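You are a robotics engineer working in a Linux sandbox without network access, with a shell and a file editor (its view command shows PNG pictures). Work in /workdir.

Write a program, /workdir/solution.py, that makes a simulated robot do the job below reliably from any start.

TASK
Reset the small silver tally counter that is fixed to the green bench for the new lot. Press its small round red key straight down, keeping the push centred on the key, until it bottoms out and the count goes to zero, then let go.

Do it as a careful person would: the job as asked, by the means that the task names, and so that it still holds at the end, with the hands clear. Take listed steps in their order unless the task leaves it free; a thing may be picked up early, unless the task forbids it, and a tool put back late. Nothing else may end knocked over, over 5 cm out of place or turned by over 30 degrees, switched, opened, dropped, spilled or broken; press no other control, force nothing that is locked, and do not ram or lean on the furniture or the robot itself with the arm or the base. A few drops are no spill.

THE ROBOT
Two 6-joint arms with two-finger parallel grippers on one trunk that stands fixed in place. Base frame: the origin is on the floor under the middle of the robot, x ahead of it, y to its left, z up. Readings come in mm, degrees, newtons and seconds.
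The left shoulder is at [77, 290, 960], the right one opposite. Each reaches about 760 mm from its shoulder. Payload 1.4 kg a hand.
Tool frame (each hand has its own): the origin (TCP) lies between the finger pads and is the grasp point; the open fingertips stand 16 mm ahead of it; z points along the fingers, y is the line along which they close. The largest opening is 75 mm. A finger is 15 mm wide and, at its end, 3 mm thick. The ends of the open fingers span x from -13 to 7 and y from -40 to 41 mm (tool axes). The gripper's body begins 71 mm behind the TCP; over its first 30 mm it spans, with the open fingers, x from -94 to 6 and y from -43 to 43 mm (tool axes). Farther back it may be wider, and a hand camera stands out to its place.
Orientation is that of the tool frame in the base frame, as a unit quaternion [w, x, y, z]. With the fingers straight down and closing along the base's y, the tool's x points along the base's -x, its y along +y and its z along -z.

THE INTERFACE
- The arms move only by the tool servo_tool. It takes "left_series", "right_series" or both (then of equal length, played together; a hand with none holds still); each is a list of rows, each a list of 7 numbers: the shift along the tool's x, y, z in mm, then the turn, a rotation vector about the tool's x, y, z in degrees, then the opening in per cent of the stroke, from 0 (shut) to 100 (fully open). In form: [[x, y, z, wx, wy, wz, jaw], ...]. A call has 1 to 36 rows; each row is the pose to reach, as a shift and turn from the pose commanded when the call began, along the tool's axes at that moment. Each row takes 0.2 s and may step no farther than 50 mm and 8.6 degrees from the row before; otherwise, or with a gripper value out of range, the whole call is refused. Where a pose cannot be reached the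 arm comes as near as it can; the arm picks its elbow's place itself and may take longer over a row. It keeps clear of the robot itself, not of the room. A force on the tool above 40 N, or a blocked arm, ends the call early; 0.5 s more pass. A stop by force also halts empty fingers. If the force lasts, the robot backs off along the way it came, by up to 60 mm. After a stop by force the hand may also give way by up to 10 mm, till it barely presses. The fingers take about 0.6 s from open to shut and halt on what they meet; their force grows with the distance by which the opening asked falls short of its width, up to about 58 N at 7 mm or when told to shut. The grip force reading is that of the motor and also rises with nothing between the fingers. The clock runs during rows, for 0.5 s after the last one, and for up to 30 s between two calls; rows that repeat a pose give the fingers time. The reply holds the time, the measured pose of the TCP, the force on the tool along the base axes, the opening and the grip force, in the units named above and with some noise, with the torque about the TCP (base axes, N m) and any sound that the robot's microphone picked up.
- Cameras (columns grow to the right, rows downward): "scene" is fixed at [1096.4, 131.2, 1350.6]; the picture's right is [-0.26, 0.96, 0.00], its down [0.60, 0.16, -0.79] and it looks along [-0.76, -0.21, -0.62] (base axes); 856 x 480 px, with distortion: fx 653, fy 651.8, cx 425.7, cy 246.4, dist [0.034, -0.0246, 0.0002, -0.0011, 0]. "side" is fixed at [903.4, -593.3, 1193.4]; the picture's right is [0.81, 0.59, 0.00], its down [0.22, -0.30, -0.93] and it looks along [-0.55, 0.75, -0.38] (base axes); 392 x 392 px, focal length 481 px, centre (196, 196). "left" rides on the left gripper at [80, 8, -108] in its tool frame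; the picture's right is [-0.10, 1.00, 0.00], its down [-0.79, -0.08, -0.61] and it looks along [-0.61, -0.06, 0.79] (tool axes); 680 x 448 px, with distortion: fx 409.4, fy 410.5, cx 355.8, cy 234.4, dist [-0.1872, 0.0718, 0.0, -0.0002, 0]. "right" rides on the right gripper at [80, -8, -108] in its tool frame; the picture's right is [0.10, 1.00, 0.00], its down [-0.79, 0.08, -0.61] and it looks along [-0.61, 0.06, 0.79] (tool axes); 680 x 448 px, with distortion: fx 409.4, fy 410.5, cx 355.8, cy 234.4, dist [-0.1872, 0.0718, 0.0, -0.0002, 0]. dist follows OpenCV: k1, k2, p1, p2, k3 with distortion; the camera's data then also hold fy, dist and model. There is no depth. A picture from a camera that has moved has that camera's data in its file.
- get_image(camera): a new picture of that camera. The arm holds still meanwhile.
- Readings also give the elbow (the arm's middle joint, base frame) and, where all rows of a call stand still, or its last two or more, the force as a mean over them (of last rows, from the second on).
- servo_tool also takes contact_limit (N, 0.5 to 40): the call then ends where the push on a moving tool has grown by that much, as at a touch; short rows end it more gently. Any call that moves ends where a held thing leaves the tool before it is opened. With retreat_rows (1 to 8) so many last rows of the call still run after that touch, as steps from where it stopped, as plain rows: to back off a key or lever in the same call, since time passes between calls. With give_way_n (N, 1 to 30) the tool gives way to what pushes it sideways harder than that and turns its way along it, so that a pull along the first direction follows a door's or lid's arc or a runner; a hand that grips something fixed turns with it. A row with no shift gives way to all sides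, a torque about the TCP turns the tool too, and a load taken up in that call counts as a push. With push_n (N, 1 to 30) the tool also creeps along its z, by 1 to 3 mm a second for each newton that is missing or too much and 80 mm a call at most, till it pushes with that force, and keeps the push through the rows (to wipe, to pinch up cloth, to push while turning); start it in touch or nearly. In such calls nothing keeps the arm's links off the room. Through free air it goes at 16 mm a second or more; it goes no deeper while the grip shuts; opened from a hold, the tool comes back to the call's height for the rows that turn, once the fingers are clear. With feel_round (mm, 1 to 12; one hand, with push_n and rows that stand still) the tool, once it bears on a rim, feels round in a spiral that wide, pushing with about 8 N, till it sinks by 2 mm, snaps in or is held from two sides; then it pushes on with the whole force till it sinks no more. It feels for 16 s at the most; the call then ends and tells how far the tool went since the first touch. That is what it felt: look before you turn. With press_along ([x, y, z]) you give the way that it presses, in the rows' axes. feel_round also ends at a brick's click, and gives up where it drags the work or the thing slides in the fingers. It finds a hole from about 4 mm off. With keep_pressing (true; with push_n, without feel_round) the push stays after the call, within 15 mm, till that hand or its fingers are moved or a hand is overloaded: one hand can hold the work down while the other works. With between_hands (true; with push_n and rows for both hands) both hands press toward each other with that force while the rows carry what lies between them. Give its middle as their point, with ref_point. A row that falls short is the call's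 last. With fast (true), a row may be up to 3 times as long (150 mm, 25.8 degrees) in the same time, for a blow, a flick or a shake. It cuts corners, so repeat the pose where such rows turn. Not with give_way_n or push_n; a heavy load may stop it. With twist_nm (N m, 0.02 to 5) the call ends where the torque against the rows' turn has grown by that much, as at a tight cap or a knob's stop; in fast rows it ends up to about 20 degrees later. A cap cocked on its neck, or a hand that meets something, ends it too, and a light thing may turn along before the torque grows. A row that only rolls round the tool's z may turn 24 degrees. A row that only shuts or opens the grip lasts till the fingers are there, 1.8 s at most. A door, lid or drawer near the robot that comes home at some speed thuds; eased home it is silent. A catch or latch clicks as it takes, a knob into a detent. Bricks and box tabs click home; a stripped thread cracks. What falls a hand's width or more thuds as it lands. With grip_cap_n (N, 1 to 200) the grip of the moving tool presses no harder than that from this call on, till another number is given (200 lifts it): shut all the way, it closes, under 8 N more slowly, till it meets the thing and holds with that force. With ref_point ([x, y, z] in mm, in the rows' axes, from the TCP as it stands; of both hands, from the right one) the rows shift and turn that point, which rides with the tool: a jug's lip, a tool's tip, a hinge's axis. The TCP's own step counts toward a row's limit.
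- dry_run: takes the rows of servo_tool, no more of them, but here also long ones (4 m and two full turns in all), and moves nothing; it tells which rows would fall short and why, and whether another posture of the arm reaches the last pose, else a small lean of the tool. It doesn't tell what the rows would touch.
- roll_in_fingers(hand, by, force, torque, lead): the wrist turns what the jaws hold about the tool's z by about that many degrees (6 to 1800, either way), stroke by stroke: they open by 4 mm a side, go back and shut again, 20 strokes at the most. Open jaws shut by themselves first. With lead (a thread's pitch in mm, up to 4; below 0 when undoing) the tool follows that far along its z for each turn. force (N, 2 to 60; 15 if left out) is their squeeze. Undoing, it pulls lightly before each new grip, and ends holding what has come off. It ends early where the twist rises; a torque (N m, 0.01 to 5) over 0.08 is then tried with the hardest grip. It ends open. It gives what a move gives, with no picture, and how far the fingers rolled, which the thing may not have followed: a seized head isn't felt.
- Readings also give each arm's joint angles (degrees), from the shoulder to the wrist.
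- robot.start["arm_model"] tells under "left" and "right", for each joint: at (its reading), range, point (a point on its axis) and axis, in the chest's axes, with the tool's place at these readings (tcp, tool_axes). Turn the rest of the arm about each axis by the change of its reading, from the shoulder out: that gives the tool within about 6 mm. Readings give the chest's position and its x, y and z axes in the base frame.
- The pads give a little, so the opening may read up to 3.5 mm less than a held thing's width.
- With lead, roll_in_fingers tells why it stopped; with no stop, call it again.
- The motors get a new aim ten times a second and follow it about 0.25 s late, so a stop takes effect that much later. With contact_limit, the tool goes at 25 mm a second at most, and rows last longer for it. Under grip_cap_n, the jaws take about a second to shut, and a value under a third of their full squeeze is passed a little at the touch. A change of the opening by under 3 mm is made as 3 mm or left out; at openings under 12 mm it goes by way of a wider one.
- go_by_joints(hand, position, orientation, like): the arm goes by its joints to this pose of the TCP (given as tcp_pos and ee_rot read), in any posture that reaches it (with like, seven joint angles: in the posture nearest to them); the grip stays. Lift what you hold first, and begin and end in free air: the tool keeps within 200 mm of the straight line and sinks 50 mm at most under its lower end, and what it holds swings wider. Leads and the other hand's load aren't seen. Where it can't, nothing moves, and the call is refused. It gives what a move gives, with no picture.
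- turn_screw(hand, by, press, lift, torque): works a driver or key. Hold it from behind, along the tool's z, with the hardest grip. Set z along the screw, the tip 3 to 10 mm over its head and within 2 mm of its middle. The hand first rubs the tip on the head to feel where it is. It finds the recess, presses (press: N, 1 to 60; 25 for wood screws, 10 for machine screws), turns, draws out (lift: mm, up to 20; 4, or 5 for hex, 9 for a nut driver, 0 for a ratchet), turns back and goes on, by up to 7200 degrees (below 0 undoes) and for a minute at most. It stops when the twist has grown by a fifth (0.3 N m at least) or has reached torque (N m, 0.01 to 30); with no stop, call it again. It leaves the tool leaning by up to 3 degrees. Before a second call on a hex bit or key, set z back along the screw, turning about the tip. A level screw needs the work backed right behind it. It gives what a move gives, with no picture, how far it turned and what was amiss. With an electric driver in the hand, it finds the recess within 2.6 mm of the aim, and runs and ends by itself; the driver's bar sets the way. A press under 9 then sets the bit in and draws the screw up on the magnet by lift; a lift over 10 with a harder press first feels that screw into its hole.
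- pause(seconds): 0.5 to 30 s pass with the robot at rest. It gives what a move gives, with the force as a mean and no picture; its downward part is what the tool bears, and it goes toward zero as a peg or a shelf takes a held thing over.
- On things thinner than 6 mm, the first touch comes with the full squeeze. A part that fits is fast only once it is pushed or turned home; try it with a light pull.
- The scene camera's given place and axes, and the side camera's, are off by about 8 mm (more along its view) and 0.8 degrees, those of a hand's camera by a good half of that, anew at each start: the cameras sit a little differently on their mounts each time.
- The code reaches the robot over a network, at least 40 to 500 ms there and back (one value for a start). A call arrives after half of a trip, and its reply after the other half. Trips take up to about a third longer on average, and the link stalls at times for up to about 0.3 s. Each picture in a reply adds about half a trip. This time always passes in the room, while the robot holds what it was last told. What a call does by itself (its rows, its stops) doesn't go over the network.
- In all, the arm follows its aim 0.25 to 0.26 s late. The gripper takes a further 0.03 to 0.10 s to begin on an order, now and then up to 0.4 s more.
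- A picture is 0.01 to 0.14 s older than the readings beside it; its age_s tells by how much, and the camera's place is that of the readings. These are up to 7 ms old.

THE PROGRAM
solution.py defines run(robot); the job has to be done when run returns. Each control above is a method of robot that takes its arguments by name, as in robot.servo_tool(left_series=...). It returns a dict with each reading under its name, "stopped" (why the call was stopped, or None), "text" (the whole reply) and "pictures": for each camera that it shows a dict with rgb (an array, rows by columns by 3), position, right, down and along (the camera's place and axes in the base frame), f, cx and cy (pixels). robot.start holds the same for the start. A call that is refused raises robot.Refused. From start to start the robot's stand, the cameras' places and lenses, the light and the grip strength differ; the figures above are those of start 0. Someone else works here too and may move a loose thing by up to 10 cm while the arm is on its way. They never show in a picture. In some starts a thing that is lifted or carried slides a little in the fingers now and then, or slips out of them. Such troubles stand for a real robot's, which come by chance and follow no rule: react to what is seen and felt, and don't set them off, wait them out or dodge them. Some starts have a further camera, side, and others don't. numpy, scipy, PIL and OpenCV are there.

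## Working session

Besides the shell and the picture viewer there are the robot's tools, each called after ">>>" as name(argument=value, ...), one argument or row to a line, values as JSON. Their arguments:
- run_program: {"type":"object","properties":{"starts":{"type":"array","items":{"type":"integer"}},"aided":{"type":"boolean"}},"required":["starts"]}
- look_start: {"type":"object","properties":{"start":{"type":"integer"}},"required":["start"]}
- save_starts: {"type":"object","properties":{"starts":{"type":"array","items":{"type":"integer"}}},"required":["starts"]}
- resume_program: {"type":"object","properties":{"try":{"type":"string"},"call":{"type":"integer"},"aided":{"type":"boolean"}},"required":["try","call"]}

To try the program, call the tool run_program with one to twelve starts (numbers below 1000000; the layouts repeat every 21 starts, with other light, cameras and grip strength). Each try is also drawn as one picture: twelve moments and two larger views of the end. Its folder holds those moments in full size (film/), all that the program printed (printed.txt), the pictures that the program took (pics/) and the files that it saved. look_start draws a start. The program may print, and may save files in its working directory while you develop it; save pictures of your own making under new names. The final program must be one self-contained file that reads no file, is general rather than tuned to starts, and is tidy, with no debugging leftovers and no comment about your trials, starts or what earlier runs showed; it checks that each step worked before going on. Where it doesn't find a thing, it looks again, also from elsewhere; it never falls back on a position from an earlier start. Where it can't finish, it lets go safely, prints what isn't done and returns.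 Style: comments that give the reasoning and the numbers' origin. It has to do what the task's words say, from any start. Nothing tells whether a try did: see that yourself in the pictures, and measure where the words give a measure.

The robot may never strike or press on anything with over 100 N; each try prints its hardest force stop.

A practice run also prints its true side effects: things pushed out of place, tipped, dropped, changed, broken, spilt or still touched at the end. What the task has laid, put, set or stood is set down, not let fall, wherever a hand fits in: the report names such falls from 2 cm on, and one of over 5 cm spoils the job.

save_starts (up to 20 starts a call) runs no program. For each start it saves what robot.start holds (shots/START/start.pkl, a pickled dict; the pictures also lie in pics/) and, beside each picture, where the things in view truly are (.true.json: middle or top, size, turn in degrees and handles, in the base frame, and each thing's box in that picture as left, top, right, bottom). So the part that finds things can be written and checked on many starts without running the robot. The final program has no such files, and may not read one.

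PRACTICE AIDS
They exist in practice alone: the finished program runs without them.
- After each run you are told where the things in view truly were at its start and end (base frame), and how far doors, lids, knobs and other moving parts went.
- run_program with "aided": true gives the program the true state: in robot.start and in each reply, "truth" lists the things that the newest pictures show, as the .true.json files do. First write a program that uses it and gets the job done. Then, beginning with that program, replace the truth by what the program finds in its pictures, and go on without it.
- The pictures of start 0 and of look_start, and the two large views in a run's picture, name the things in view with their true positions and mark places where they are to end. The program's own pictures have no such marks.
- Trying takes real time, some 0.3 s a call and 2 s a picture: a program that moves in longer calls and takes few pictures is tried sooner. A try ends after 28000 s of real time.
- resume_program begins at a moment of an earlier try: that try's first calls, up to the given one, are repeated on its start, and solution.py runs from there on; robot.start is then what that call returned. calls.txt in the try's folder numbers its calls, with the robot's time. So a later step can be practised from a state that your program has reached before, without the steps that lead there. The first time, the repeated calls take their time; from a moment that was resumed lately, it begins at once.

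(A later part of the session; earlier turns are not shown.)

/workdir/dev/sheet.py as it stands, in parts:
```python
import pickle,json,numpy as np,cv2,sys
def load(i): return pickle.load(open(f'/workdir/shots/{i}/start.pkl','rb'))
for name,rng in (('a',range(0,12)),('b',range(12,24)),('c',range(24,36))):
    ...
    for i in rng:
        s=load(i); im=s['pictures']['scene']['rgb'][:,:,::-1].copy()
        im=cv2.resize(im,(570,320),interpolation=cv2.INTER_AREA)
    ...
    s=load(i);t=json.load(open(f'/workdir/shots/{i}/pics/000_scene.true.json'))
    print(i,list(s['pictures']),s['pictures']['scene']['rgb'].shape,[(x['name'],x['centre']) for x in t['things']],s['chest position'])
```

View /workdir/dev/sheet_a.png

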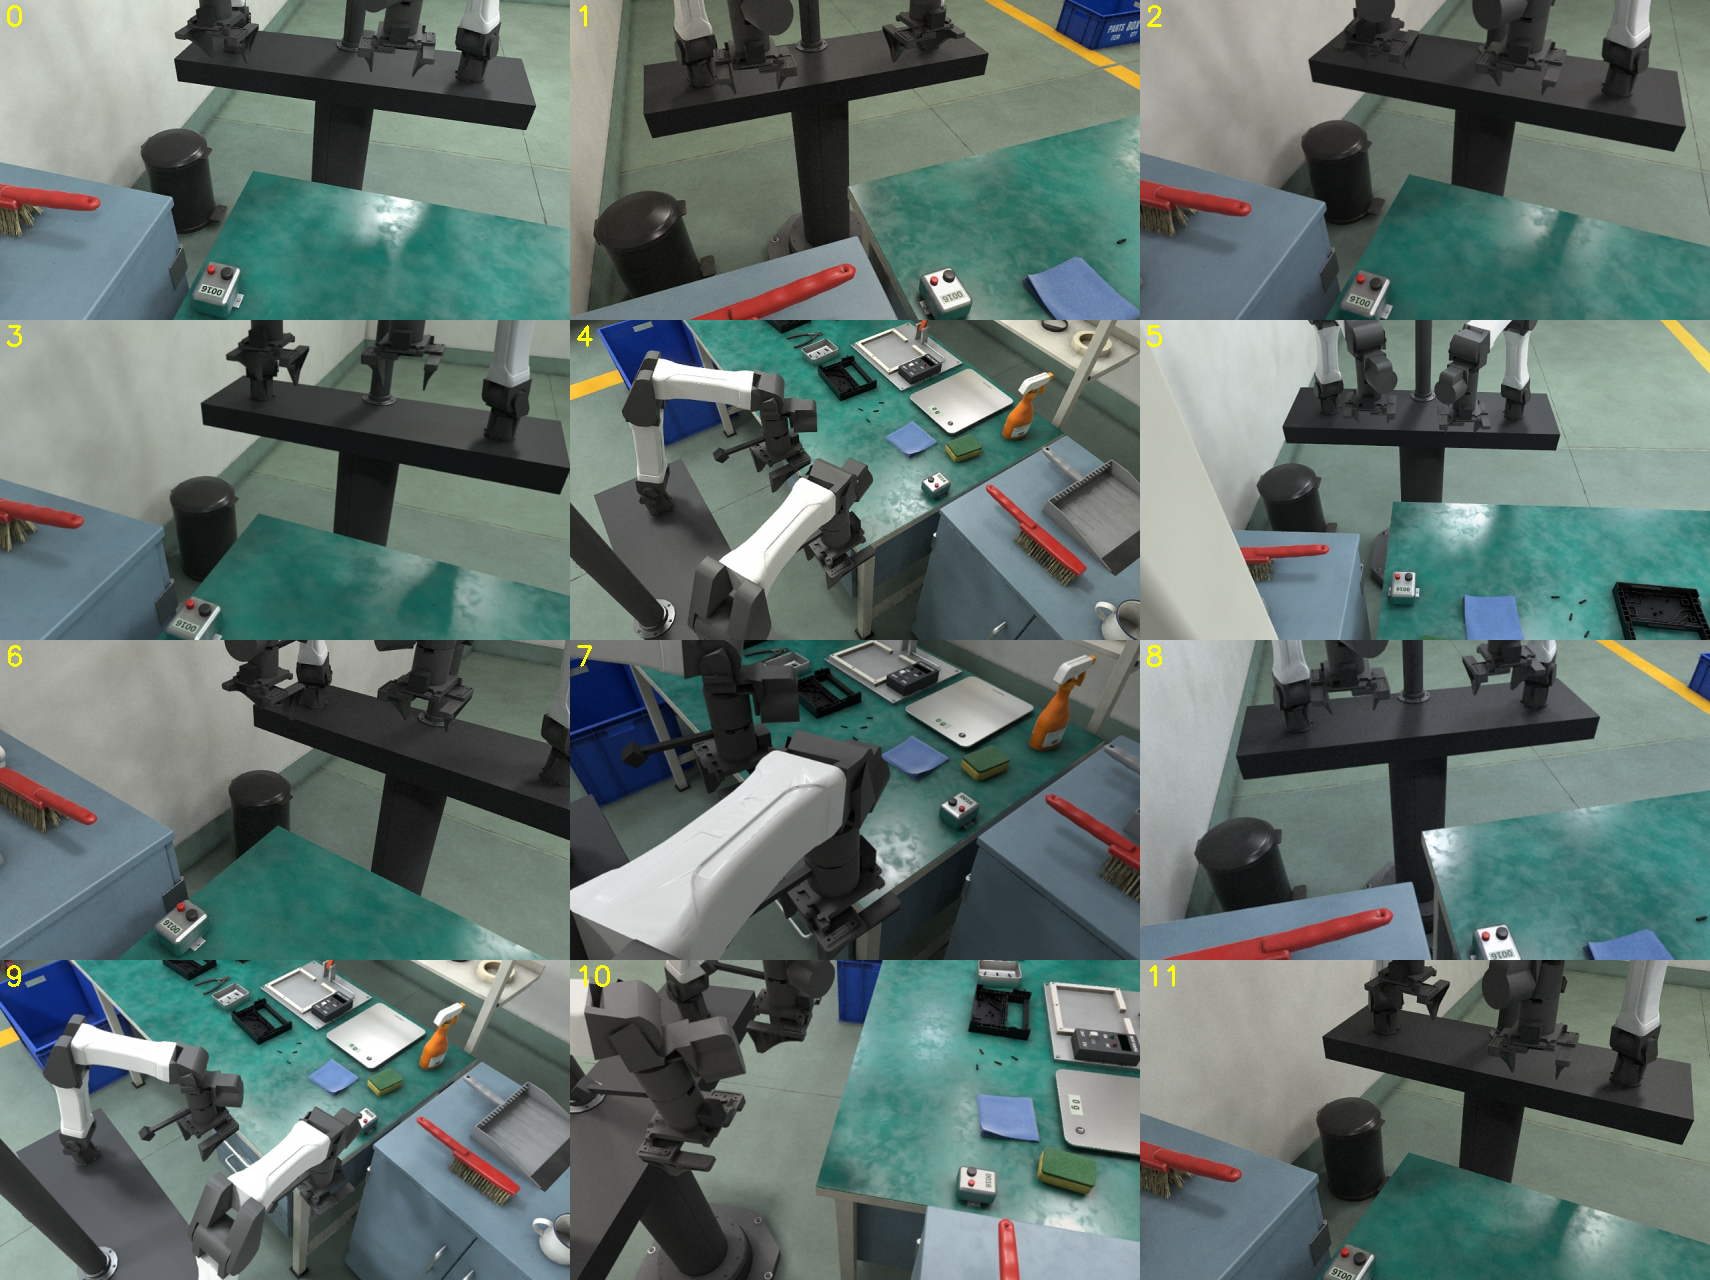

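View /workdir/dev/sheet_b.png

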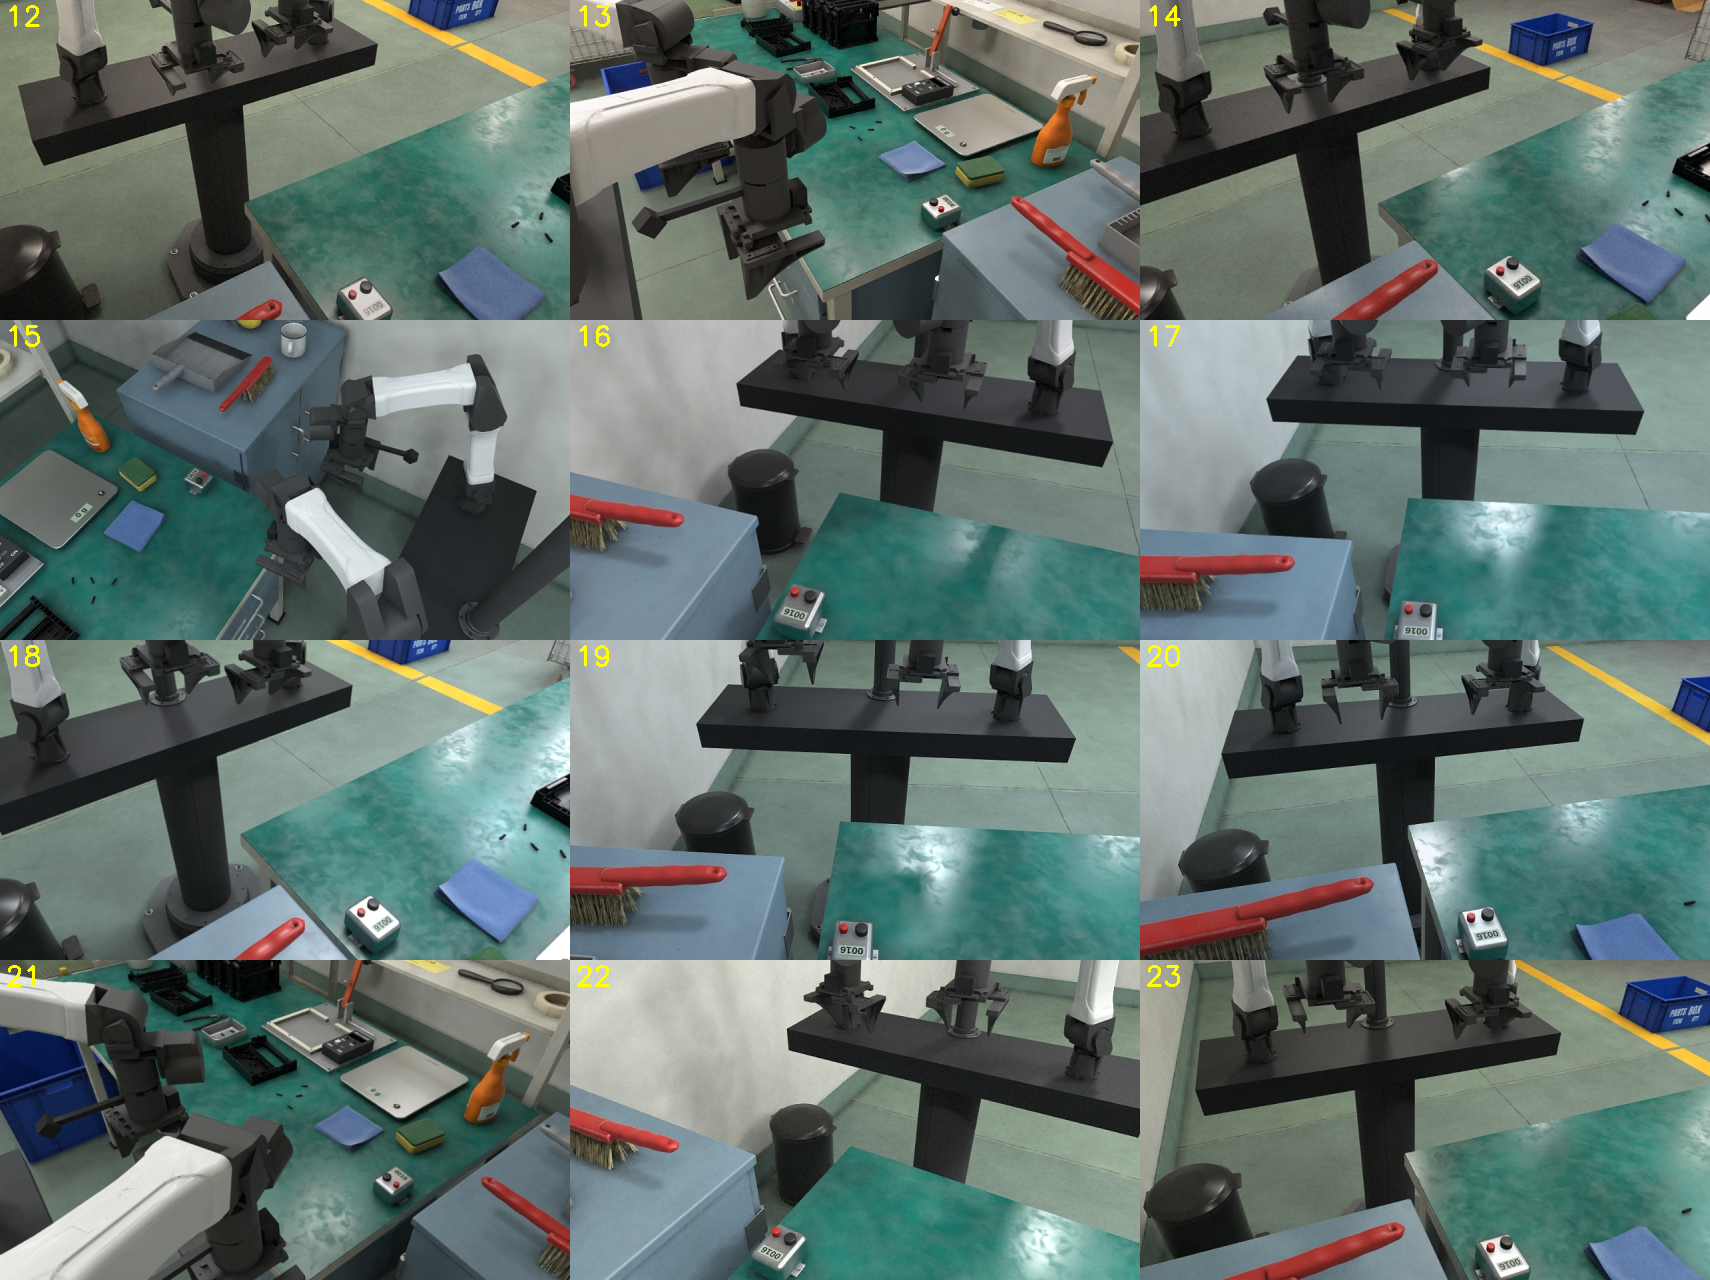

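```bash
cd /workdir; cat > dev/zoom.py <<'E'
import pickle,json,numpy as np,cv2,sys
def load(i): return pickle.load(open(f'/workdir/shots/{i}/start.pkl','rb'))
for cam in ('scene','side','right'):
  ims=[]
  for i in range(24):
    s=load(i); im=s['pictures'][cam]['rgb'][:,:,::-1].copy()
    t=json.load(open(f'/workdir/shots/{i}/pics/000_{cam}.true.json'))['things']
    b=[x.get('box') for x in t if x['name']=='zero key']
    if not b or b[0] is None: ims.append(np.zeros((280,280,3),np.uint8)); continue
    b=b[0];c=((b[0]+b[2])//2,(b[1]+b[3])//2)
    im=cv2.copyMakeBorder(im,60,60,60,60,0)
    cr=im[c[1]+60-47:c[1]+60+47,c[0]+60-47:c[0]+60+47]
    cr=cv2.resize(cr,(280,280),interpolation=cv2.INTER_CUBIC)
    cv2.putText(cr,str(i),(5,25),0,0.9,(0,255,255),2); ims.append(cr)
  cv2.imwrite(f'/workdir/dev/zoom_{cam}.png',np.vstack([np.hstack(ims[k:k+6]) for k in range(0,24,6)]))
for i in range(24):
    s=load(i);print(i,s['pictures']['side']['position'],s['pictures']['side']['f'],s['right_ee_rot'],s['left_ee_rot'],s['pictures']['right']['f'],s['pictures']['right']['rgb'].shape,s['pictures']['right']['dist'])
E
python3 dev/zoom.py
```

```text
0 [ 903.4 -593.3 1193.4] 480.6 [-0.006, 0.0, 1.0, 0.002] [-0.001, 0.003, 1.0, -0.004] 409.4 (448, 680, 3) [-0.1872  0.0718  0.     -0.0002  0.    ]
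1 [1063.   393.3 1111.3] 538.3 [-0.001, 0.001, 1.0, 0.005] [-0.001, 0.003, 1.0, -0.004] 409.4 (448, 680, 3) [-0.1872  0.0718  0.     -0.0002  0.    ]
2 [ 915.6 -516.8 1165.2] 535.1 [0.004, -0.002, 1.0, 0.006] [-0.001, 0.002, 1.0, -0.004] 409.4 (448, 680, 3) [-0.1872  0.0718  0.     -0.0002  0.    ]
3 [1405.5 -483.3 1323.4] 538.5 [0.001, -0.002, 1.0, 0.004] [-0.001, 0.002, 1.0, -0.004] 409.4 (448, 680, 3) [-0.1872  0.0718  0.     -0.0002  0.    ]
4 [1047.5  370.1 1239. ] 527.4 [0.0, 0.0, 1.0, 0.004] [0.0, 0.002, 1.0, -0.005] 409.4 (448, 680, 3) [-0.1872  0.0718  0.     -0.0002  0.    ]
5 [1016.3  409.9 1121.3] 538.5 [-0.002, -0.002, 1.0, 0.003] [-0.001, 0.002, 1.0, -0.003] 409.4 (448, 680, 3) [-0.1872  0.0718  0.     -0.0002  0.    ]
6 [ 946.4 -600.7 1140.9] 510.0 [0.001, 0.0, 1.0, 0.003] [0.004, 0.001, 1.0, 0.002] 409.4 (448, 680, 3) [-0.1872  0.0718  0.     -0.0002  0.    ]
7 [1124.3 -293.1 1191.2] 538.5 [-0.004, -0.002, 1.0, 0.003] [0.005, 0.001, 1.0, 0.001] 409.4 (448, 680, 3) [-0.1872  0.0718  0.     -0.0002  0.    ]
8 [ 870.5  513.8 1145.3] 462.2 [0.0, -0.002, 1.0, 0.004] [0.0, 0.001, 1.0, -0.007] 409.4 (448, 680, 3) [-0.1872  0.0718  0.     -0.0002  0.    ]
9 [ -12.9  778.6 1326.3] 538.5 [0.0, 0.001, 1.0, 0.004] [0.003, 0.002, 1.0, -0.001] 409.4 (448, 680, 3) [-0.1872  0.0718  0.     -0.0002  0.    ]
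10 [ 954.4  476.9 1225.2] 476.7 [-0.007, 0.002, 1.0, -0.002] [0.005, 0.001, 1.0, -0.003] 409.4 (448, 680, 3) [-0.1872  0.0718  0.     -0.0002  0.    ]
11 [ 883.7 -509.  1213.9] 496.8 [0.003, -0.001, 1.0, 0.0] [0.003, -0.003, 1.0, 0.002] 409.4 (448, 680, 3) [-0.1872  0.0718  0.     -0.0002  0.    ]
12 [  62.5  526.8 1095.1] 538.5 [0.002, -0.001, 1.0, 0.005] [-0.001, 0.002, 1.0, -0.004] 409.4 (448, 680, 3) [-0.1872  0.0718  0.     -0.0002  0.    ]
13 [1079.9 -358.4 1219.9] 538.5 [0.005, -0.002, 1.0, 0.001] [0.006, 0.001, 1.0, -0.003] 409.4 (448, 680, 3) [-0.1872  0.0718  0.     -0.0002  0.    ]
14 [1478.5  190.2 1213.6] 538.5 [0.0, -0.001, 1.0, 0.003] [0.002, 0.002, 1.0, 0.002] 409.4 (448, 680, 3) [-0.1872  0.0718  0.     -0.0002  0.    ]
15 [1132.   218.8 1239. ] 538.5 [0.002, 0.0, 1.0, 0.004] [0.0, 0.002, 1.0, -0.005] 409.4 (448, 680, 3) [-0.1872  0.0718  0.     -0.0002  0.    ]
16 [1336.8 -485.  1338.7] 538.5 [-0.001, -0.002, 1.0, 0.004] [0.004, 0.002, 1.0, 0.002] 409.4 (448, 680, 3) [-0.1872  0.0718  0.     -0.0002  0.    ]
17 [1176.9  677.1 1263.2] 538.5 [0.0, 0.001, 1.0, 0.003] [-0.001, 0.001, 1.0, -0.006] 409.4 (448, 680, 3) [-0.1872  0.0718  0.     -0.0002  0.    ]
18 [ 133.2 -596.9 1206.9] 536.9 [-0.002, -0.003, 1.0, 0.002] [-0.001, 0.002, 1.0, -0.002] 409.4 (448, 680, 3) [-0.1872  0.0718  0.     -0.0002  0.    ]
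19 [1164.4  620.7 1393.2] 538.5 [-0.003, 0.0, 1.0, 0.004] [-0.002, 0.0, 1.0, 0.008] 409.4 (448, 680, 3) [-0.1872  0.0718  0.     -0.0002  0.    ]
20 [1215.8  706.5 1165.3] 538.5 [-0.008, -0.002, 1.0, -0.001] [0.001, 0.002, 1.0, 0.001] 409.4 (448, 680, 3) [-0.1872  0.0718  0.     -0.0002  0.    ]
21 [1179.  -210.  1151.5] 538.5 [-0.002, 0.001, 1.0, 0.003] [-0.001, 0.003, 1.0, -0.004] 409.4 (448, 680, 3) [-0.1872  0.0718  0.     -0.0002  0.    ]
22 [1035.6 -471.2 1151. ] 538.5 [0.01, 0.0, 1.0, 0.005] [-0.001, 0.002, 1.0, -0.004] 409.4 (448, 680, 3) [-0.1872  0.0718  0.     -0.0002  0.    ]
23 [1184.8  632.3 1353.2] 538.5 [0.002, 0.0, 1.0, 0.005] [-0.001, 0.002, 1.0, -0.004] 409.4 (448, 680, 3) [-0.1872  0.0718  0.     -0.0002  0.    ]
```

View /workdir/dev/zoom_scene.png

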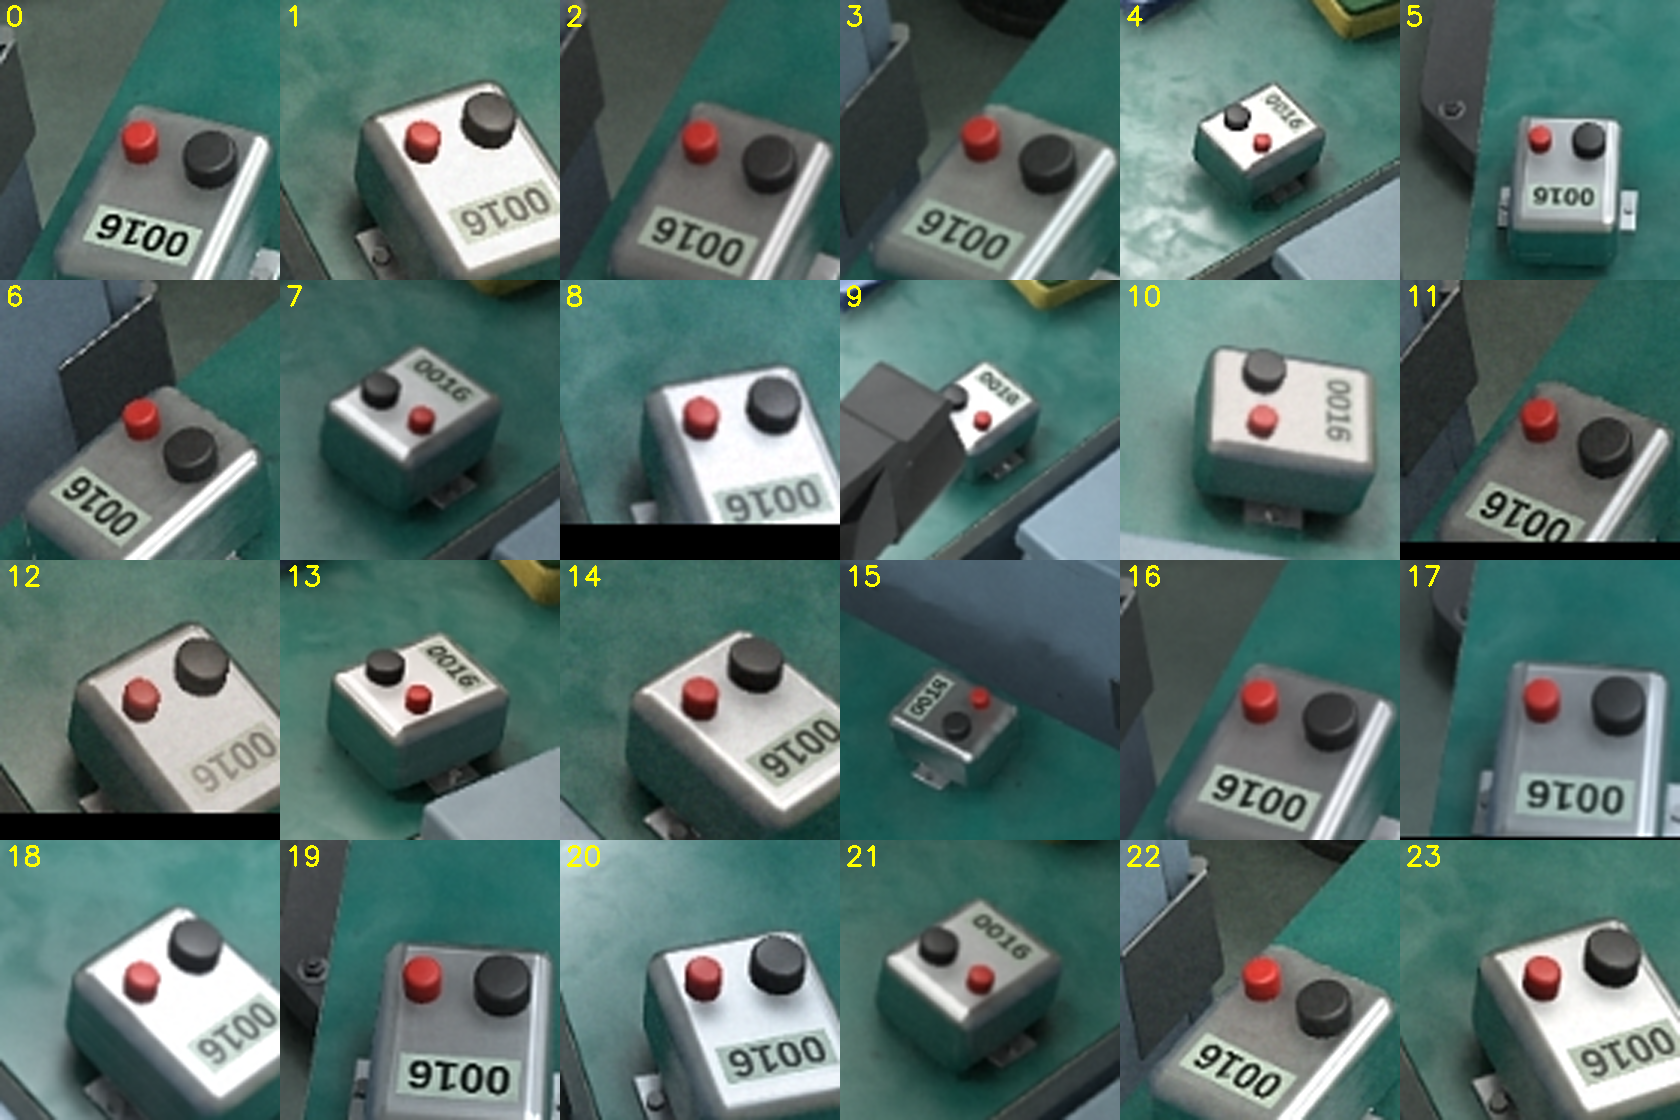

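View /workdir/dev/zoom_side.png

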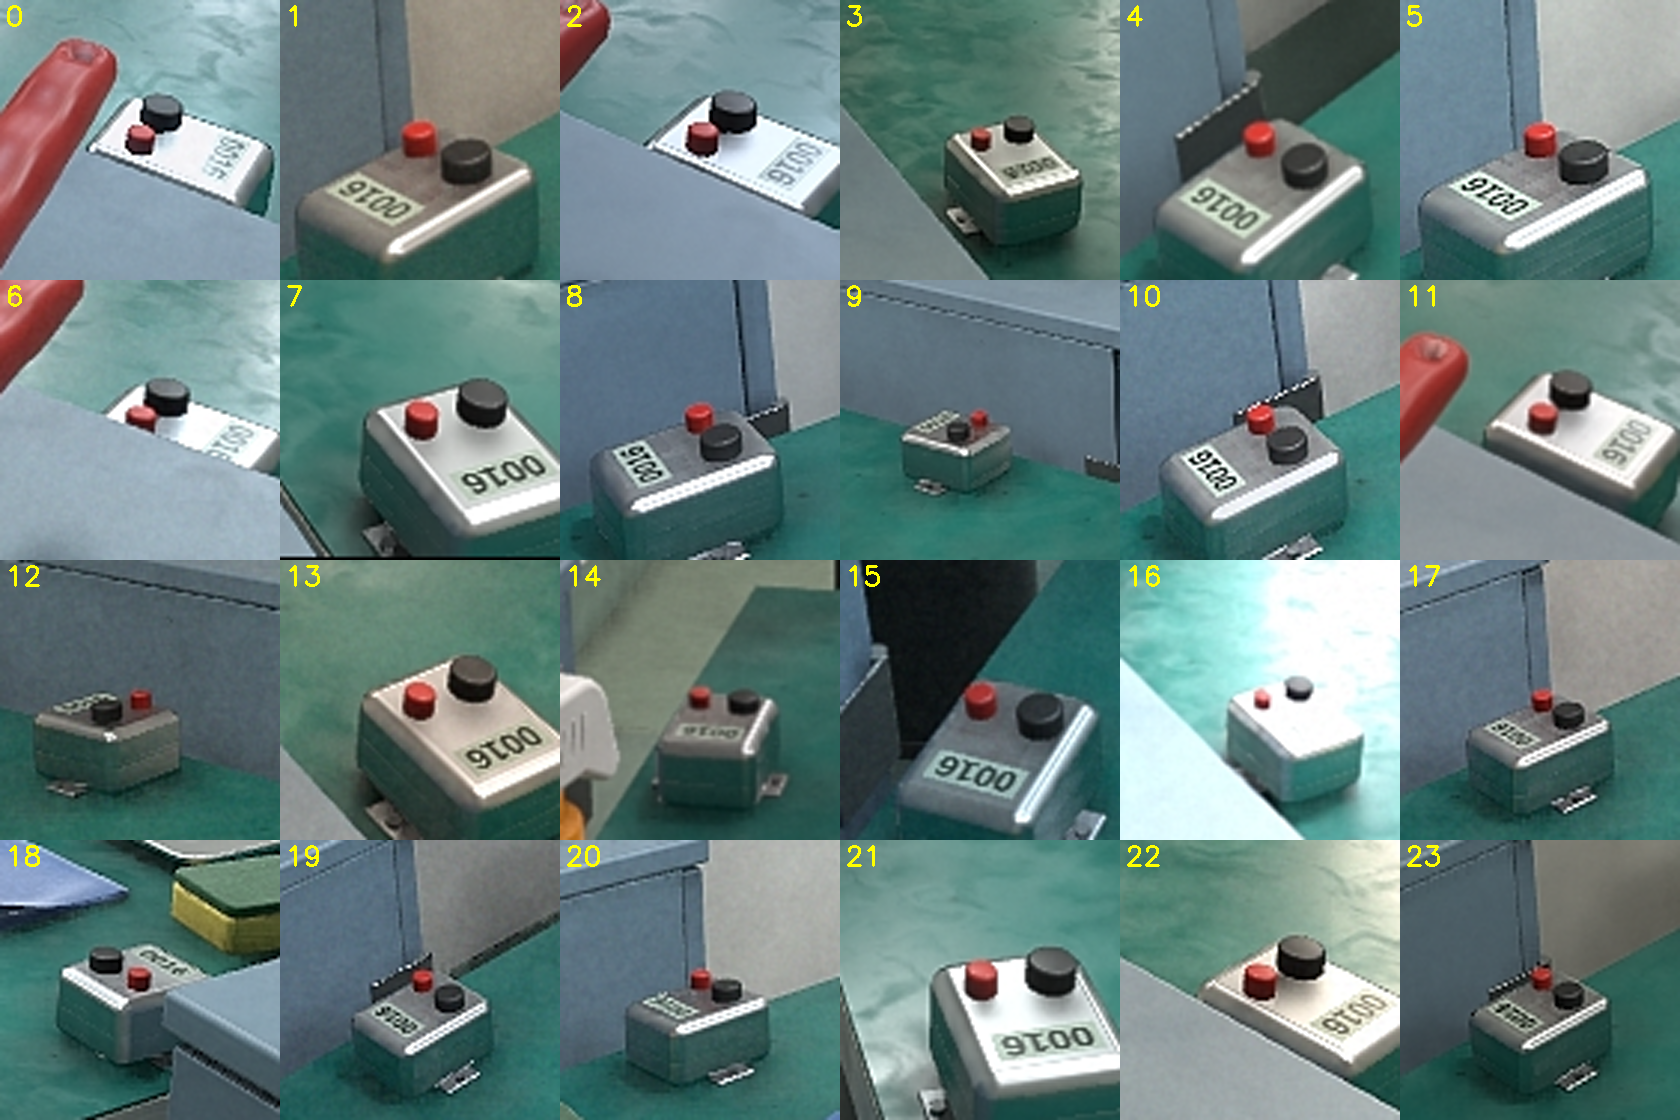

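```bash
cd /workdir; cat > dev/kin.py <<'E'
import pickle,numpy as np
from scipy.spatial.transform import Rotation as Rot
from scipy.optimize import least_squares
def load(i): return pickle.load(open(f'/workdir/shots/{i}/start.pkl','rb'))
class Arm:
    def __init__(s,start,side):
        m=start['arm_model'][side]; s.m=m
        s.at=np.array(m['at']); s.pt=np.array(m['point'])+[0,0,960]; s.ax=np.array(m['axis'])
        s.tcp=np.array(m['tcp'])+[0,0,960]; s.R=np.array(m['tool_axes']).T; s.rng=np.array(m['range'])
        s.idx=[0,1,3,4,5,6]
    def fk(s,q,pts=False):
        R=np.eye(3);t=np.zeros(3);P=[]
        for k,j in enumerate(s.idx):
            P.append(R@s.pt[j]+t)
            a=s.ax[j]/np.linalg.norm(s.ax[j])
            Rj=Rot.from_rotvec(a*np.radians(q[k]-s.at[j])).as_matrix()
            t=t+R@(s.pt[j]-Rj@s.pt[j]); R=R@Rj
        if pts: return R@s.tcp+t,R@s.R,P
        return R@s.tcp+t,R@s.R
    def ik(s,p,R,q0=None):
        if q0 is None: q0=s.at[s.idx]
        def f(q):
            a,B=s.fk(q); return np.r_[a-p,200*Rot.from_matrix(B@R.T).as_rotvec()]
        r=least_squares(f,np.clip(q0,s.rng[s.idx,0]+.1,s.rng[s.idx,1]-.1),bounds=(s.rng[s.idx,0],s.rng[s.idx,1]))
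        return r.x,np.linalg.norm(r.fun)
def orient(yaw,pitch,roll):
    # pitch: degrees below horizontal
    y,p=np.radians([yaw,pitch])
    z=np.array([np.cos(y)*np.cos(p),np.sin(y)*np.cos(p),-np.sin(p)])
    Y=np.array([-np.sin(y),np.cos(y),0]); X=np.cross(Y,z)
    return np.c_[X,Y,z]@Rot.from_euler('z',roll,degrees=True).as_matrix()
if __name__=='__main__':
    st=load(0)
    for side,sy in (('right',-300),('left',300)):
      A=Arm(st,side)
      for key in ([737,-84,830],[737,-34,830],[687,-34,830]):
        key=np.array(key,float); yaw=np.degrees(np.arctan2(key[1]-sy,key[0]-60))
        for roll in (0,45,-45,90,-90,110,-110):
            best=None
            for pitch in range(75,0,-2):
                R=orient(yaw,pitch,roll)
                q,e=A.ik(key-R[:,2]*15,R,[abs(yaw),60,40,10,90,0])
                if e<0.5: best=(pitch,np.round(q));break
            print(side,key,round(yaw),roll,best)
E
python3 dev/kin.py
```

```text
right [737. -84. 830.] 18 0 (37, array([18., 83., 14., 30., 90.,  0.]))
right [737. -84. 830.] 18 45 (39, array([15., 81., 20., 28., 88., 43.]))
right [737. -84. 830.] 18 -45 (39, array([ 21.,  81.,  19.,  28.,  92., -43.]))
right [737. -84. 830.] 18 90 (45, array([13., 79., 24., 32., 87., 87.]))
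right [737. -84. 830.] 18 -90 (45, array([ 22.,  80.,  24.,  32.,  93., -87.]))
right [737. -84. 830.] 18 110 (49, array([ 14.,  82.,  18.,  39.,  87., 107.]))
right [737. -84. 830.] 18 -110 (49, array([  22.,   82.,   17.,   39.,   93., -107.]))
right [737. -34. 830.] 21 0 (31, array([21., 79., 27., 15., 90.,  0.]))
right [737. -34. 830.] 21 45 (33, array([18., 79., 28., 16., 87., 43.]))
right [737. -34. 830.] 21 -45 (33, array([ 24.,  79.,  28.,  16.,  93., -43.]))
right [737. -34. 830.] 21 90 (39, array([17., 79., 29., 21., 87., 87.]))
right [737. -34. 830.] 21 -90 (39, array([ 26.,  79.,  29.,  21.,  93., -87.]))
right [737. -34. 830.] 21 110 (43, array([ 17.,  80.,  27.,  26.,  87., 107.]))
right [737. -34. 830.] 21 -110 (43, array([  26.,   80.,   27.,   26.,   93., -107.]))
right [687. -34. 830.] 23 0 (43, array([23., 73., 31., 29., 90.,  0.]))
right [687. -34. 830.] 23 45 (47, array([20., 81., 14., 42., 88., 43.]))
right [687. -34. 830.] 23 -45 (47, array([ 26.,  81.,  14.,  42.,  92., -43.]))
right [687. -34. 830.] 23 90 (53, array([19., 77., 23., 43., 87., 86.]))
right [687. -34. 830.] 23 -90 (53, array([ 27.,  77.,  23.,  43.,  93., -86.]))
right [687. -34. 830.] 23 110 (57, array([ 19.,  82.,  14.,  52.,  88., 107.]))
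right [687. -34. 830.] 23 -110 (57, array([  27.,   82.,   14.,   52.,   92., -107.]))
left [737. -84. 830.] -30 0 (9, array([ 30.,  92.,  21., -14.,  90.,   0.]))
left [737. -84. 830.] -30 45 (9, array([ 33.,  93.,  21., -15.,  93., -45.]))
left [737. -84. 830.] -30 -45 (9, array([ 27.,  93.,  21., -15.,  87.,  45.]))
left [737. -84. 830.] -30 90 (13, array([ 34.,  98.,  14.,  -9.,  94., -89.]))
left [737. -84. 830.] -30 -90 (13, array([25., 98., 14., -9., 86., 89.]))
left [737. -84. 830.] -30 110 (17, array([  34.,   96.,   17.,   -6.,   94., -109.]))
left [737. -84. 830.] -30 -110 (17, array([ 26.,  96.,  17.,  -6.,  86., 109.]))
left [737. -34. 830.] -26 0 (21, array([26., 83., 28.,  0., 90.,  0.]))
left [737. -34. 830.] -26 45 (23, array([ 29.,  84.,  27.,   2.,  93., -44.]))
left [737. -34. 830.] -26 -45 (23, array([23., 84., 27.,  2., 87., 44.]))
left [737. -34. 830.] -26 90 (29, array([ 30.,  85.,  26.,   8.,  94., -88.]))
left [737. -34. 830.] -26 -90 (29, array([22., 85., 26.,  8., 86., 88.]))
left [737. -34. 830.] -26 110 (33, array([  30.,   85.,   24.,   14.,   93., -108.]))
left [737. -34. 830.] -26 -110 (33, array([ 22.,  85.,  24.,  14.,  87., 108.]))
left [687. -34. 830.] -28 0 (37, array([28., 83., 14., 30., 90.,  0.]))
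left [687. -34. 830.] -28 45 (39, array([ 31.,  81.,  20.,  28.,  92., -43.]))
left [687. -34. 830.] -28 -45 (39, array([25., 81., 20., 28., 88., 43.]))
left [687. -34. 830.] -28 90 (45, array([ 32.,  79.,  24.,  32.,  93., -87.]))
left [687. -34. 830.] -28 -90 (45, array([24., 79., 24., 32., 87., 87.]))
left [687. -34. 830.] -28 110 (49, array([  32.,   82.,   18.,   39.,   93., -107.]))
left [687. -34. 830.] -28 -110 (49, array([ 24.,  82.,  19.,  39.,  87., 107.]))
```

>>> look_start(
  start=4,
)

```text
t: 0.0
left_tcp_pos: [308.4, 125.2, 980.8]
left_ee_rot: [0.0, 0.002, 1.0, -0.005]
left_force: [0.4, -0.1, 0.6]
left_ft_torque: [0.0, 0.03, -0.05]
left_grip_width: 74.9
left_grasp_force: 0.0
left_joint angles: [30.7, 14.7, 0.0, 87.8, 77.2, 89.5, 30.5]
left_elbow: [135.0, 256.0, 1214.9]
right_tcp_pos: [284.7, -172.9, 1020.0]
right_ee_rot: [0.0, 0.0, 1.0, 0.004]
right_force: [0.5, -0.3, 0.0]
right_ft_torque: [0.02, -0.03, 0.0]
right_grip_width: 74.9
right_grasp_force: 0.0
right_joint angles: [25.1, 5.9, 0.0, 89.3, 84.6, 89.6, 25.1]
right_elbow: [103.0, -279.7, 1222.9]
chest position: [-0.1, 0.1, 960.0]
chest axes: [[1.0, -0.0002, 0.0], [0.0002, 1.0, 0.0], [0.0, 0.0, 1.0]]
pictures: runs/003_start4/pics/000_scene.png, runs/003_start4/pics/000_right.png, runs/003_start4/pics/000_left.png, runs/003_start4/pics/000_side.png
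```

View /workdir/runs/003_start4/pics/000_scene.png

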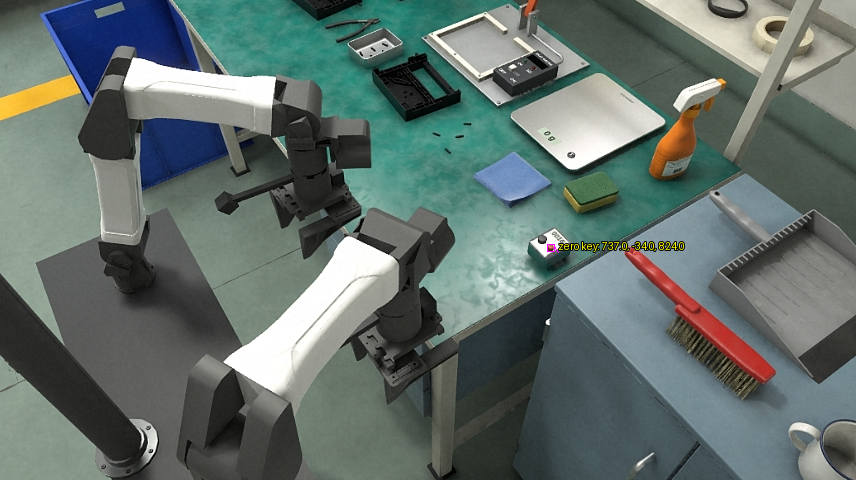

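View /workdir/shots/13/pics/000_scene.png

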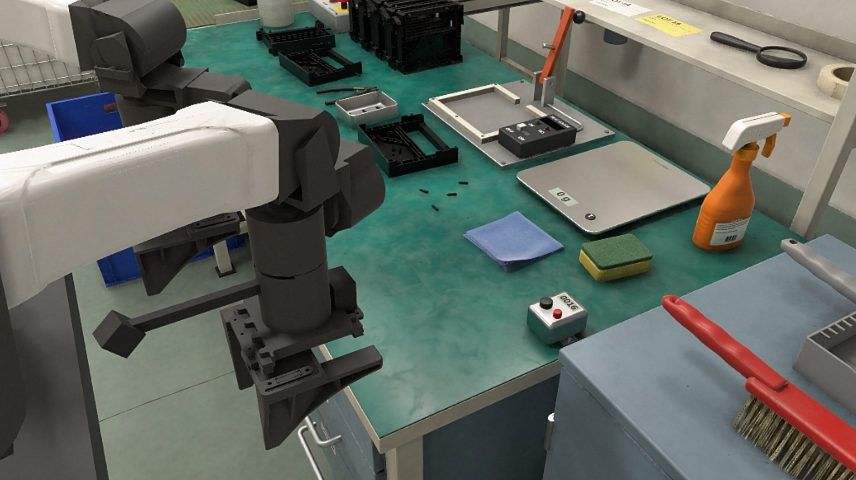

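View /workdir/shots/10/pics/000_scene.png

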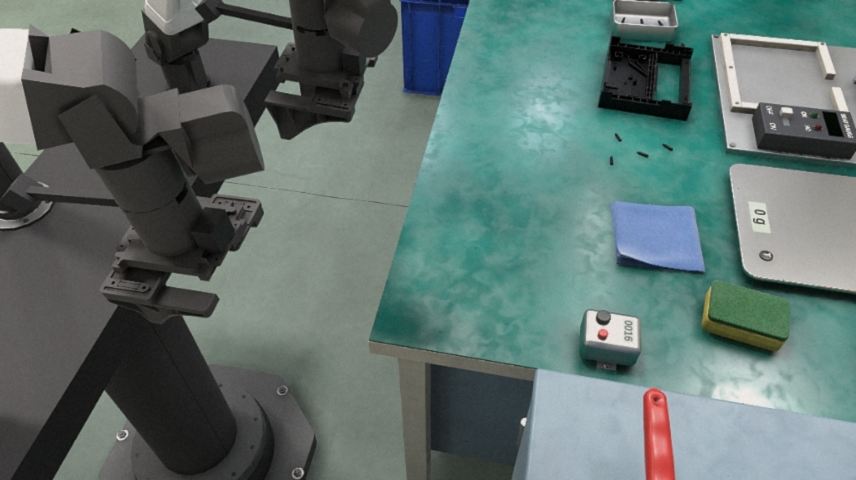

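View /workdir/shots/15/pics/000_scene.png

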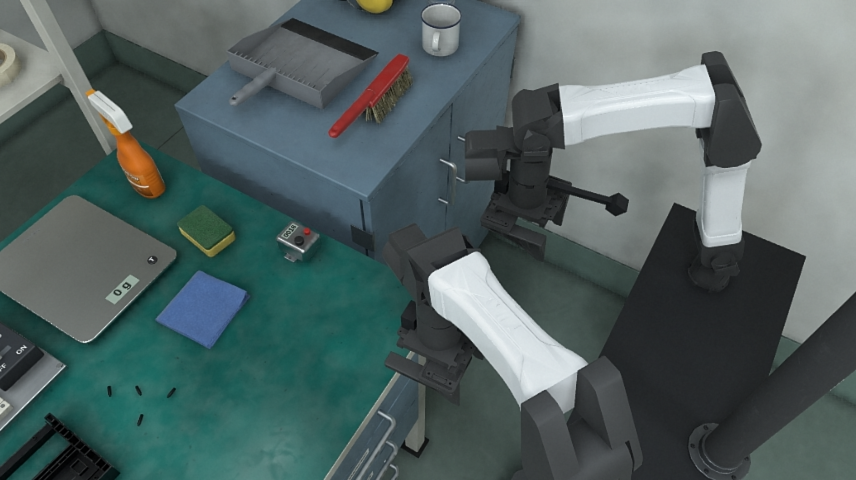

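```bash
cd /workdir; cat > dev/geo.py <<'E'
import pickle,numpy as np,cv2
def load(i): return pickle.load(open(f'/workdir/shots/{i}/start.pkl','rb'))
def Kd(c): return np.array([[c['f'],0,c['cx']],[0,c.get('fy',c['f']),c['cy']],[0,0,1.]]),np.array(c.get('dist',np.zeros(5)),float)
def ray(c,uv):
    K,d=Kd(c); n=cv2.undistortPoints(np.array([[uv]],float),K,d)[0,0]
    v=n[0]*np.array(c['right'])+n[1]*np.array(c['down'])+np.array(c['along']); return np.array(c['position']),v/np.linalg.norm(v)
def tri(rs):
    A=sum(np.eye(3)-np.outer(v,v) for p,v in rs); b=sum((np.eye(3)-np.outer(v,v))@p for p,v in rs); return np.linalg.solve(A,b)
if __name__=='__main__':
    S={i:load(i)['pictures']['scene'] for i in (4,13,10,15)}
    print('cab corner',tri([ray(S[i],uv) for i,uv in ((4,(556,287)),(13,(560,349)),(10,(536,369)),(15,(367,197)))]))
    print('cab far',tri([ray(S[i],uv) for i,uv in ((4,(743,173)),(13,(828,235)),(15,(175,104)))]))
    print('bench corner',tri([ray(S[i],uv) for i,uv in ((13,(380,438)),(10,(370,340)))]))
    print('brush tip',tri([ray(S[i],uv) for i,uv in ((4,(628,252)),(13,(666,298)),(10,(655,390)),(15,(332,135)))]))
    print('key',tri([ray(S[i],uv) for i,uv in ((4,(550.5,247.5)),(13,(558,314)),(10,(602.5,334.5)),(15,(307,232)))]))
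E
python3 dev/geo.py
```

```text
cab corner [ 665.45518723 -129.60493733  870.7784132 ]
cab far [1168.20781698 -127.46122844  858.56140802]
bench corner [448.13622491 -66.38614601 769.84627394]
brush tip [ 769.4651884 -172.1141026  941.5616525]
key [744.15268097 -32.29649871 816.39761915]
```

```bash
cd /workdir; cat > dev/common.py <<'E'
import numpy as np, pickle, cv2, json
from scipy.spatial.transform import Rotation as Rot
def quatR(q): return Rot.from_quat([q[1],q[2],q[3],q[0]]).as_matrix()
def orient(yaw,pitch,roll):
    y,p=np.radians([yaw,pitch])
    z=np.array([np.cos(y)*np.cos(p),np.sin(y)*np.cos(p),-np.sin(p)])
    Y=np.array([-np.sin(y),np.cos(y),0]); X=np.cross(Y,z)
    return np.c_[X,Y,z]@Rot.from_euler('z',roll,degrees=True).as_matrix()
LOG=[]
class Hand:
    def __init__(s,robot,side):
        s.robot,s.side=robot,side; s.r=robot.start
        s.p=np.array(s.r[side+'_tcp_pos'],float); s.R=quatR(s.r[side+'_ee_rot']); s.jaw=100
    def rows(s,p,R,jaw,step=30,hold=0,n=None):
        rv=Rot.from_matrix(s.R.T@R).as_rotvec(degrees=True); d=s.R.T@(p-s.p)
        if n is None: n=int(max(1,np.ceil(np.linalg.norm(d)/step),np.ceil(np.linalg.norm(rv)/6)))
        return [[*map(float,d*min(1,k/n)),*map(float,rv*min(1,k/n)),jaw] for k in range(1,n+1+hold)]
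    def move(s,p,R=None,jaw=None,step=30,hold=1,n=None,tag='',**kw):
        p=np.array(p,float); R=s.R if R is None else R; jaw=s.jaw if jaw is None else jaw
        s.r=s.robot.servo_tool(**{s.side+'_series':s.rows(p,R,jaw,step,hold,n)},**kw)
        s.p,s.R,s.jaw=p,R,jaw
        m=np.array(s.r[s.side+'_tcp_pos']); Rm=quatR(s.r[s.side+'_ee_rot'])
        tr=[(t['name'],t['now']) for t in s.r.get('truth',[]) if 'key' in t['name']] if isinstance(s.r.get('truth',[]),list) else s.r.get('truth')
        print(tag,s.side,'cmd',np.round(p,1),'err',np.round(m-p,1),'rot',np.round(Rot.from_matrix(Rm@R.T).as_rotvec(degrees=True),1),'F',s.r[s.side+'_force'],'q',s.r[s.side+'_joint angles'],s.r['stopped'],list(s.r['pictures']),tr)
        LOG.append(dict(tag=tag,side=s.side,cmd=(p,R),r=s.r))
        return s.r
def snap(robot,cam,tag=''):
    r=robot.get_image(camera=cam); LOG.append(dict(tag=tag,side=None,cam=cam,r=r)); return r
def save(): pickle.dump(LOG,open('log.pkl','wb'))
def truth_key(robot):
    t=robot.start['truth']
    if isinstance(t,dict): t=t['things']
    return np.array([x['centre'] for x in t if x['name']=='zero key'][0],float)
E
cat dev/common.py > solution.py; cat >> solution.py <<'E'
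def run(robot):
    print(robot.start['truth'])
    key=truth_key(robot)+[0,0,4]
    R=Hand(robot,'right'); L=Hand(robot,'left')
    yaw=np.degrees(np.arctan2(key[1]+300,key[0]-60))
    r=R.move(key+[-110,-20,150],orient(yaw,45,0),100,tag='look'); print(r['text'])
    R.move(key+[-60,-10,120],orient(yaw,35,0),100,tag='look2')
    R.move(key+[-60,-10,120],orient(yaw,35,0),0,hold=4,tag='shut')
    R.move(key+[-15,-5,70],orient(yaw,30,0),0,tag='hover')
    L.move([520,170,1000],orient(-45,15,0),100,tag='L1')
    L.move([590,110,960],orient(-45,40,-90),100,tag='L2')
    snap(robot,'scene'); snap(robot,'side')
    R.move(key+[-15,-5,50],orient(yaw,30,0),0,tag='hover2')
    snap(robot,'left')
    R.move(key+[-15,-5,60],orient(yaw,32,-45),0,tag='roll')
    snap(robot,'left');snap(robot,'scene')
    R.move(key+[-15,-5,60],orient(yaw,32,45),0,tag='roll')
    snap(robot,'left');snap(robot,'scene')
    save()
E
python3 -c "
import sys;sys.path.insert(0,'dev')
from common import *
for r in (-45,45): print(r,orient(20,32,r)[:,0])
print(orient(-45,40,-90)[:,0],orient(-45,40,90)[:,0])
"
```

```text
-45 [-0.11026699 -0.79262122 -0.59966056]
45 [-0.59395652  0.53630483 -0.59966056]
[-7.07106781e-01 -7.07106781e-01 -1.70096036e-16] [ 7.07106781e-01  7.07106781e-01 -1.70096036e-16]
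```

```bash
cd /workdir; cat dev/common.py > solution.py; cat >> solution.py <<'E'
def run(robot):
    print(robot.start['truth'])
    key=truth_key(robot)+[0,0,4]
    R=Hand(robot,'right'); L=Hand(robot,'left')
    yaw=np.degrees(np.arctan2(key[1]+300,key[0]-60))
    r=R.move(key+[-110,-20,150],orient(yaw,45,0),100,tag='look'); print(r['text'])
    R.move(key+[-60,-10,120],orient(yaw,35,0),100,tag='look2')
    R.move(key+[-60,-10,120],orient(yaw,35,0),0,hold=4,tag='shut')
    R.move(key+[-15,-5,70],orient(yaw,30,0),0,tag='hover')
    RL=orient(-25,28,90); al=RL@np.array([-.61,-.06,.79])
    L.move([480,170,1000],orient(-25,45,45),100,tag='L1')
    L.move(key+[0,0,30]-al*130,RL,100,tag='L2')
    snap(robot,'scene'); snap(robot,'side')
    R.move(key+[-5,-2,40],orient(yaw,30,0),0,tag='hover2')
    snap(robot,'left')
    R.move(key+[-5,-2,40],orient(yaw,32,45),0,tag='roll')
    snap(robot,'left');snap(robot,'scene')
    save()
E
```

```text
(no output)
```

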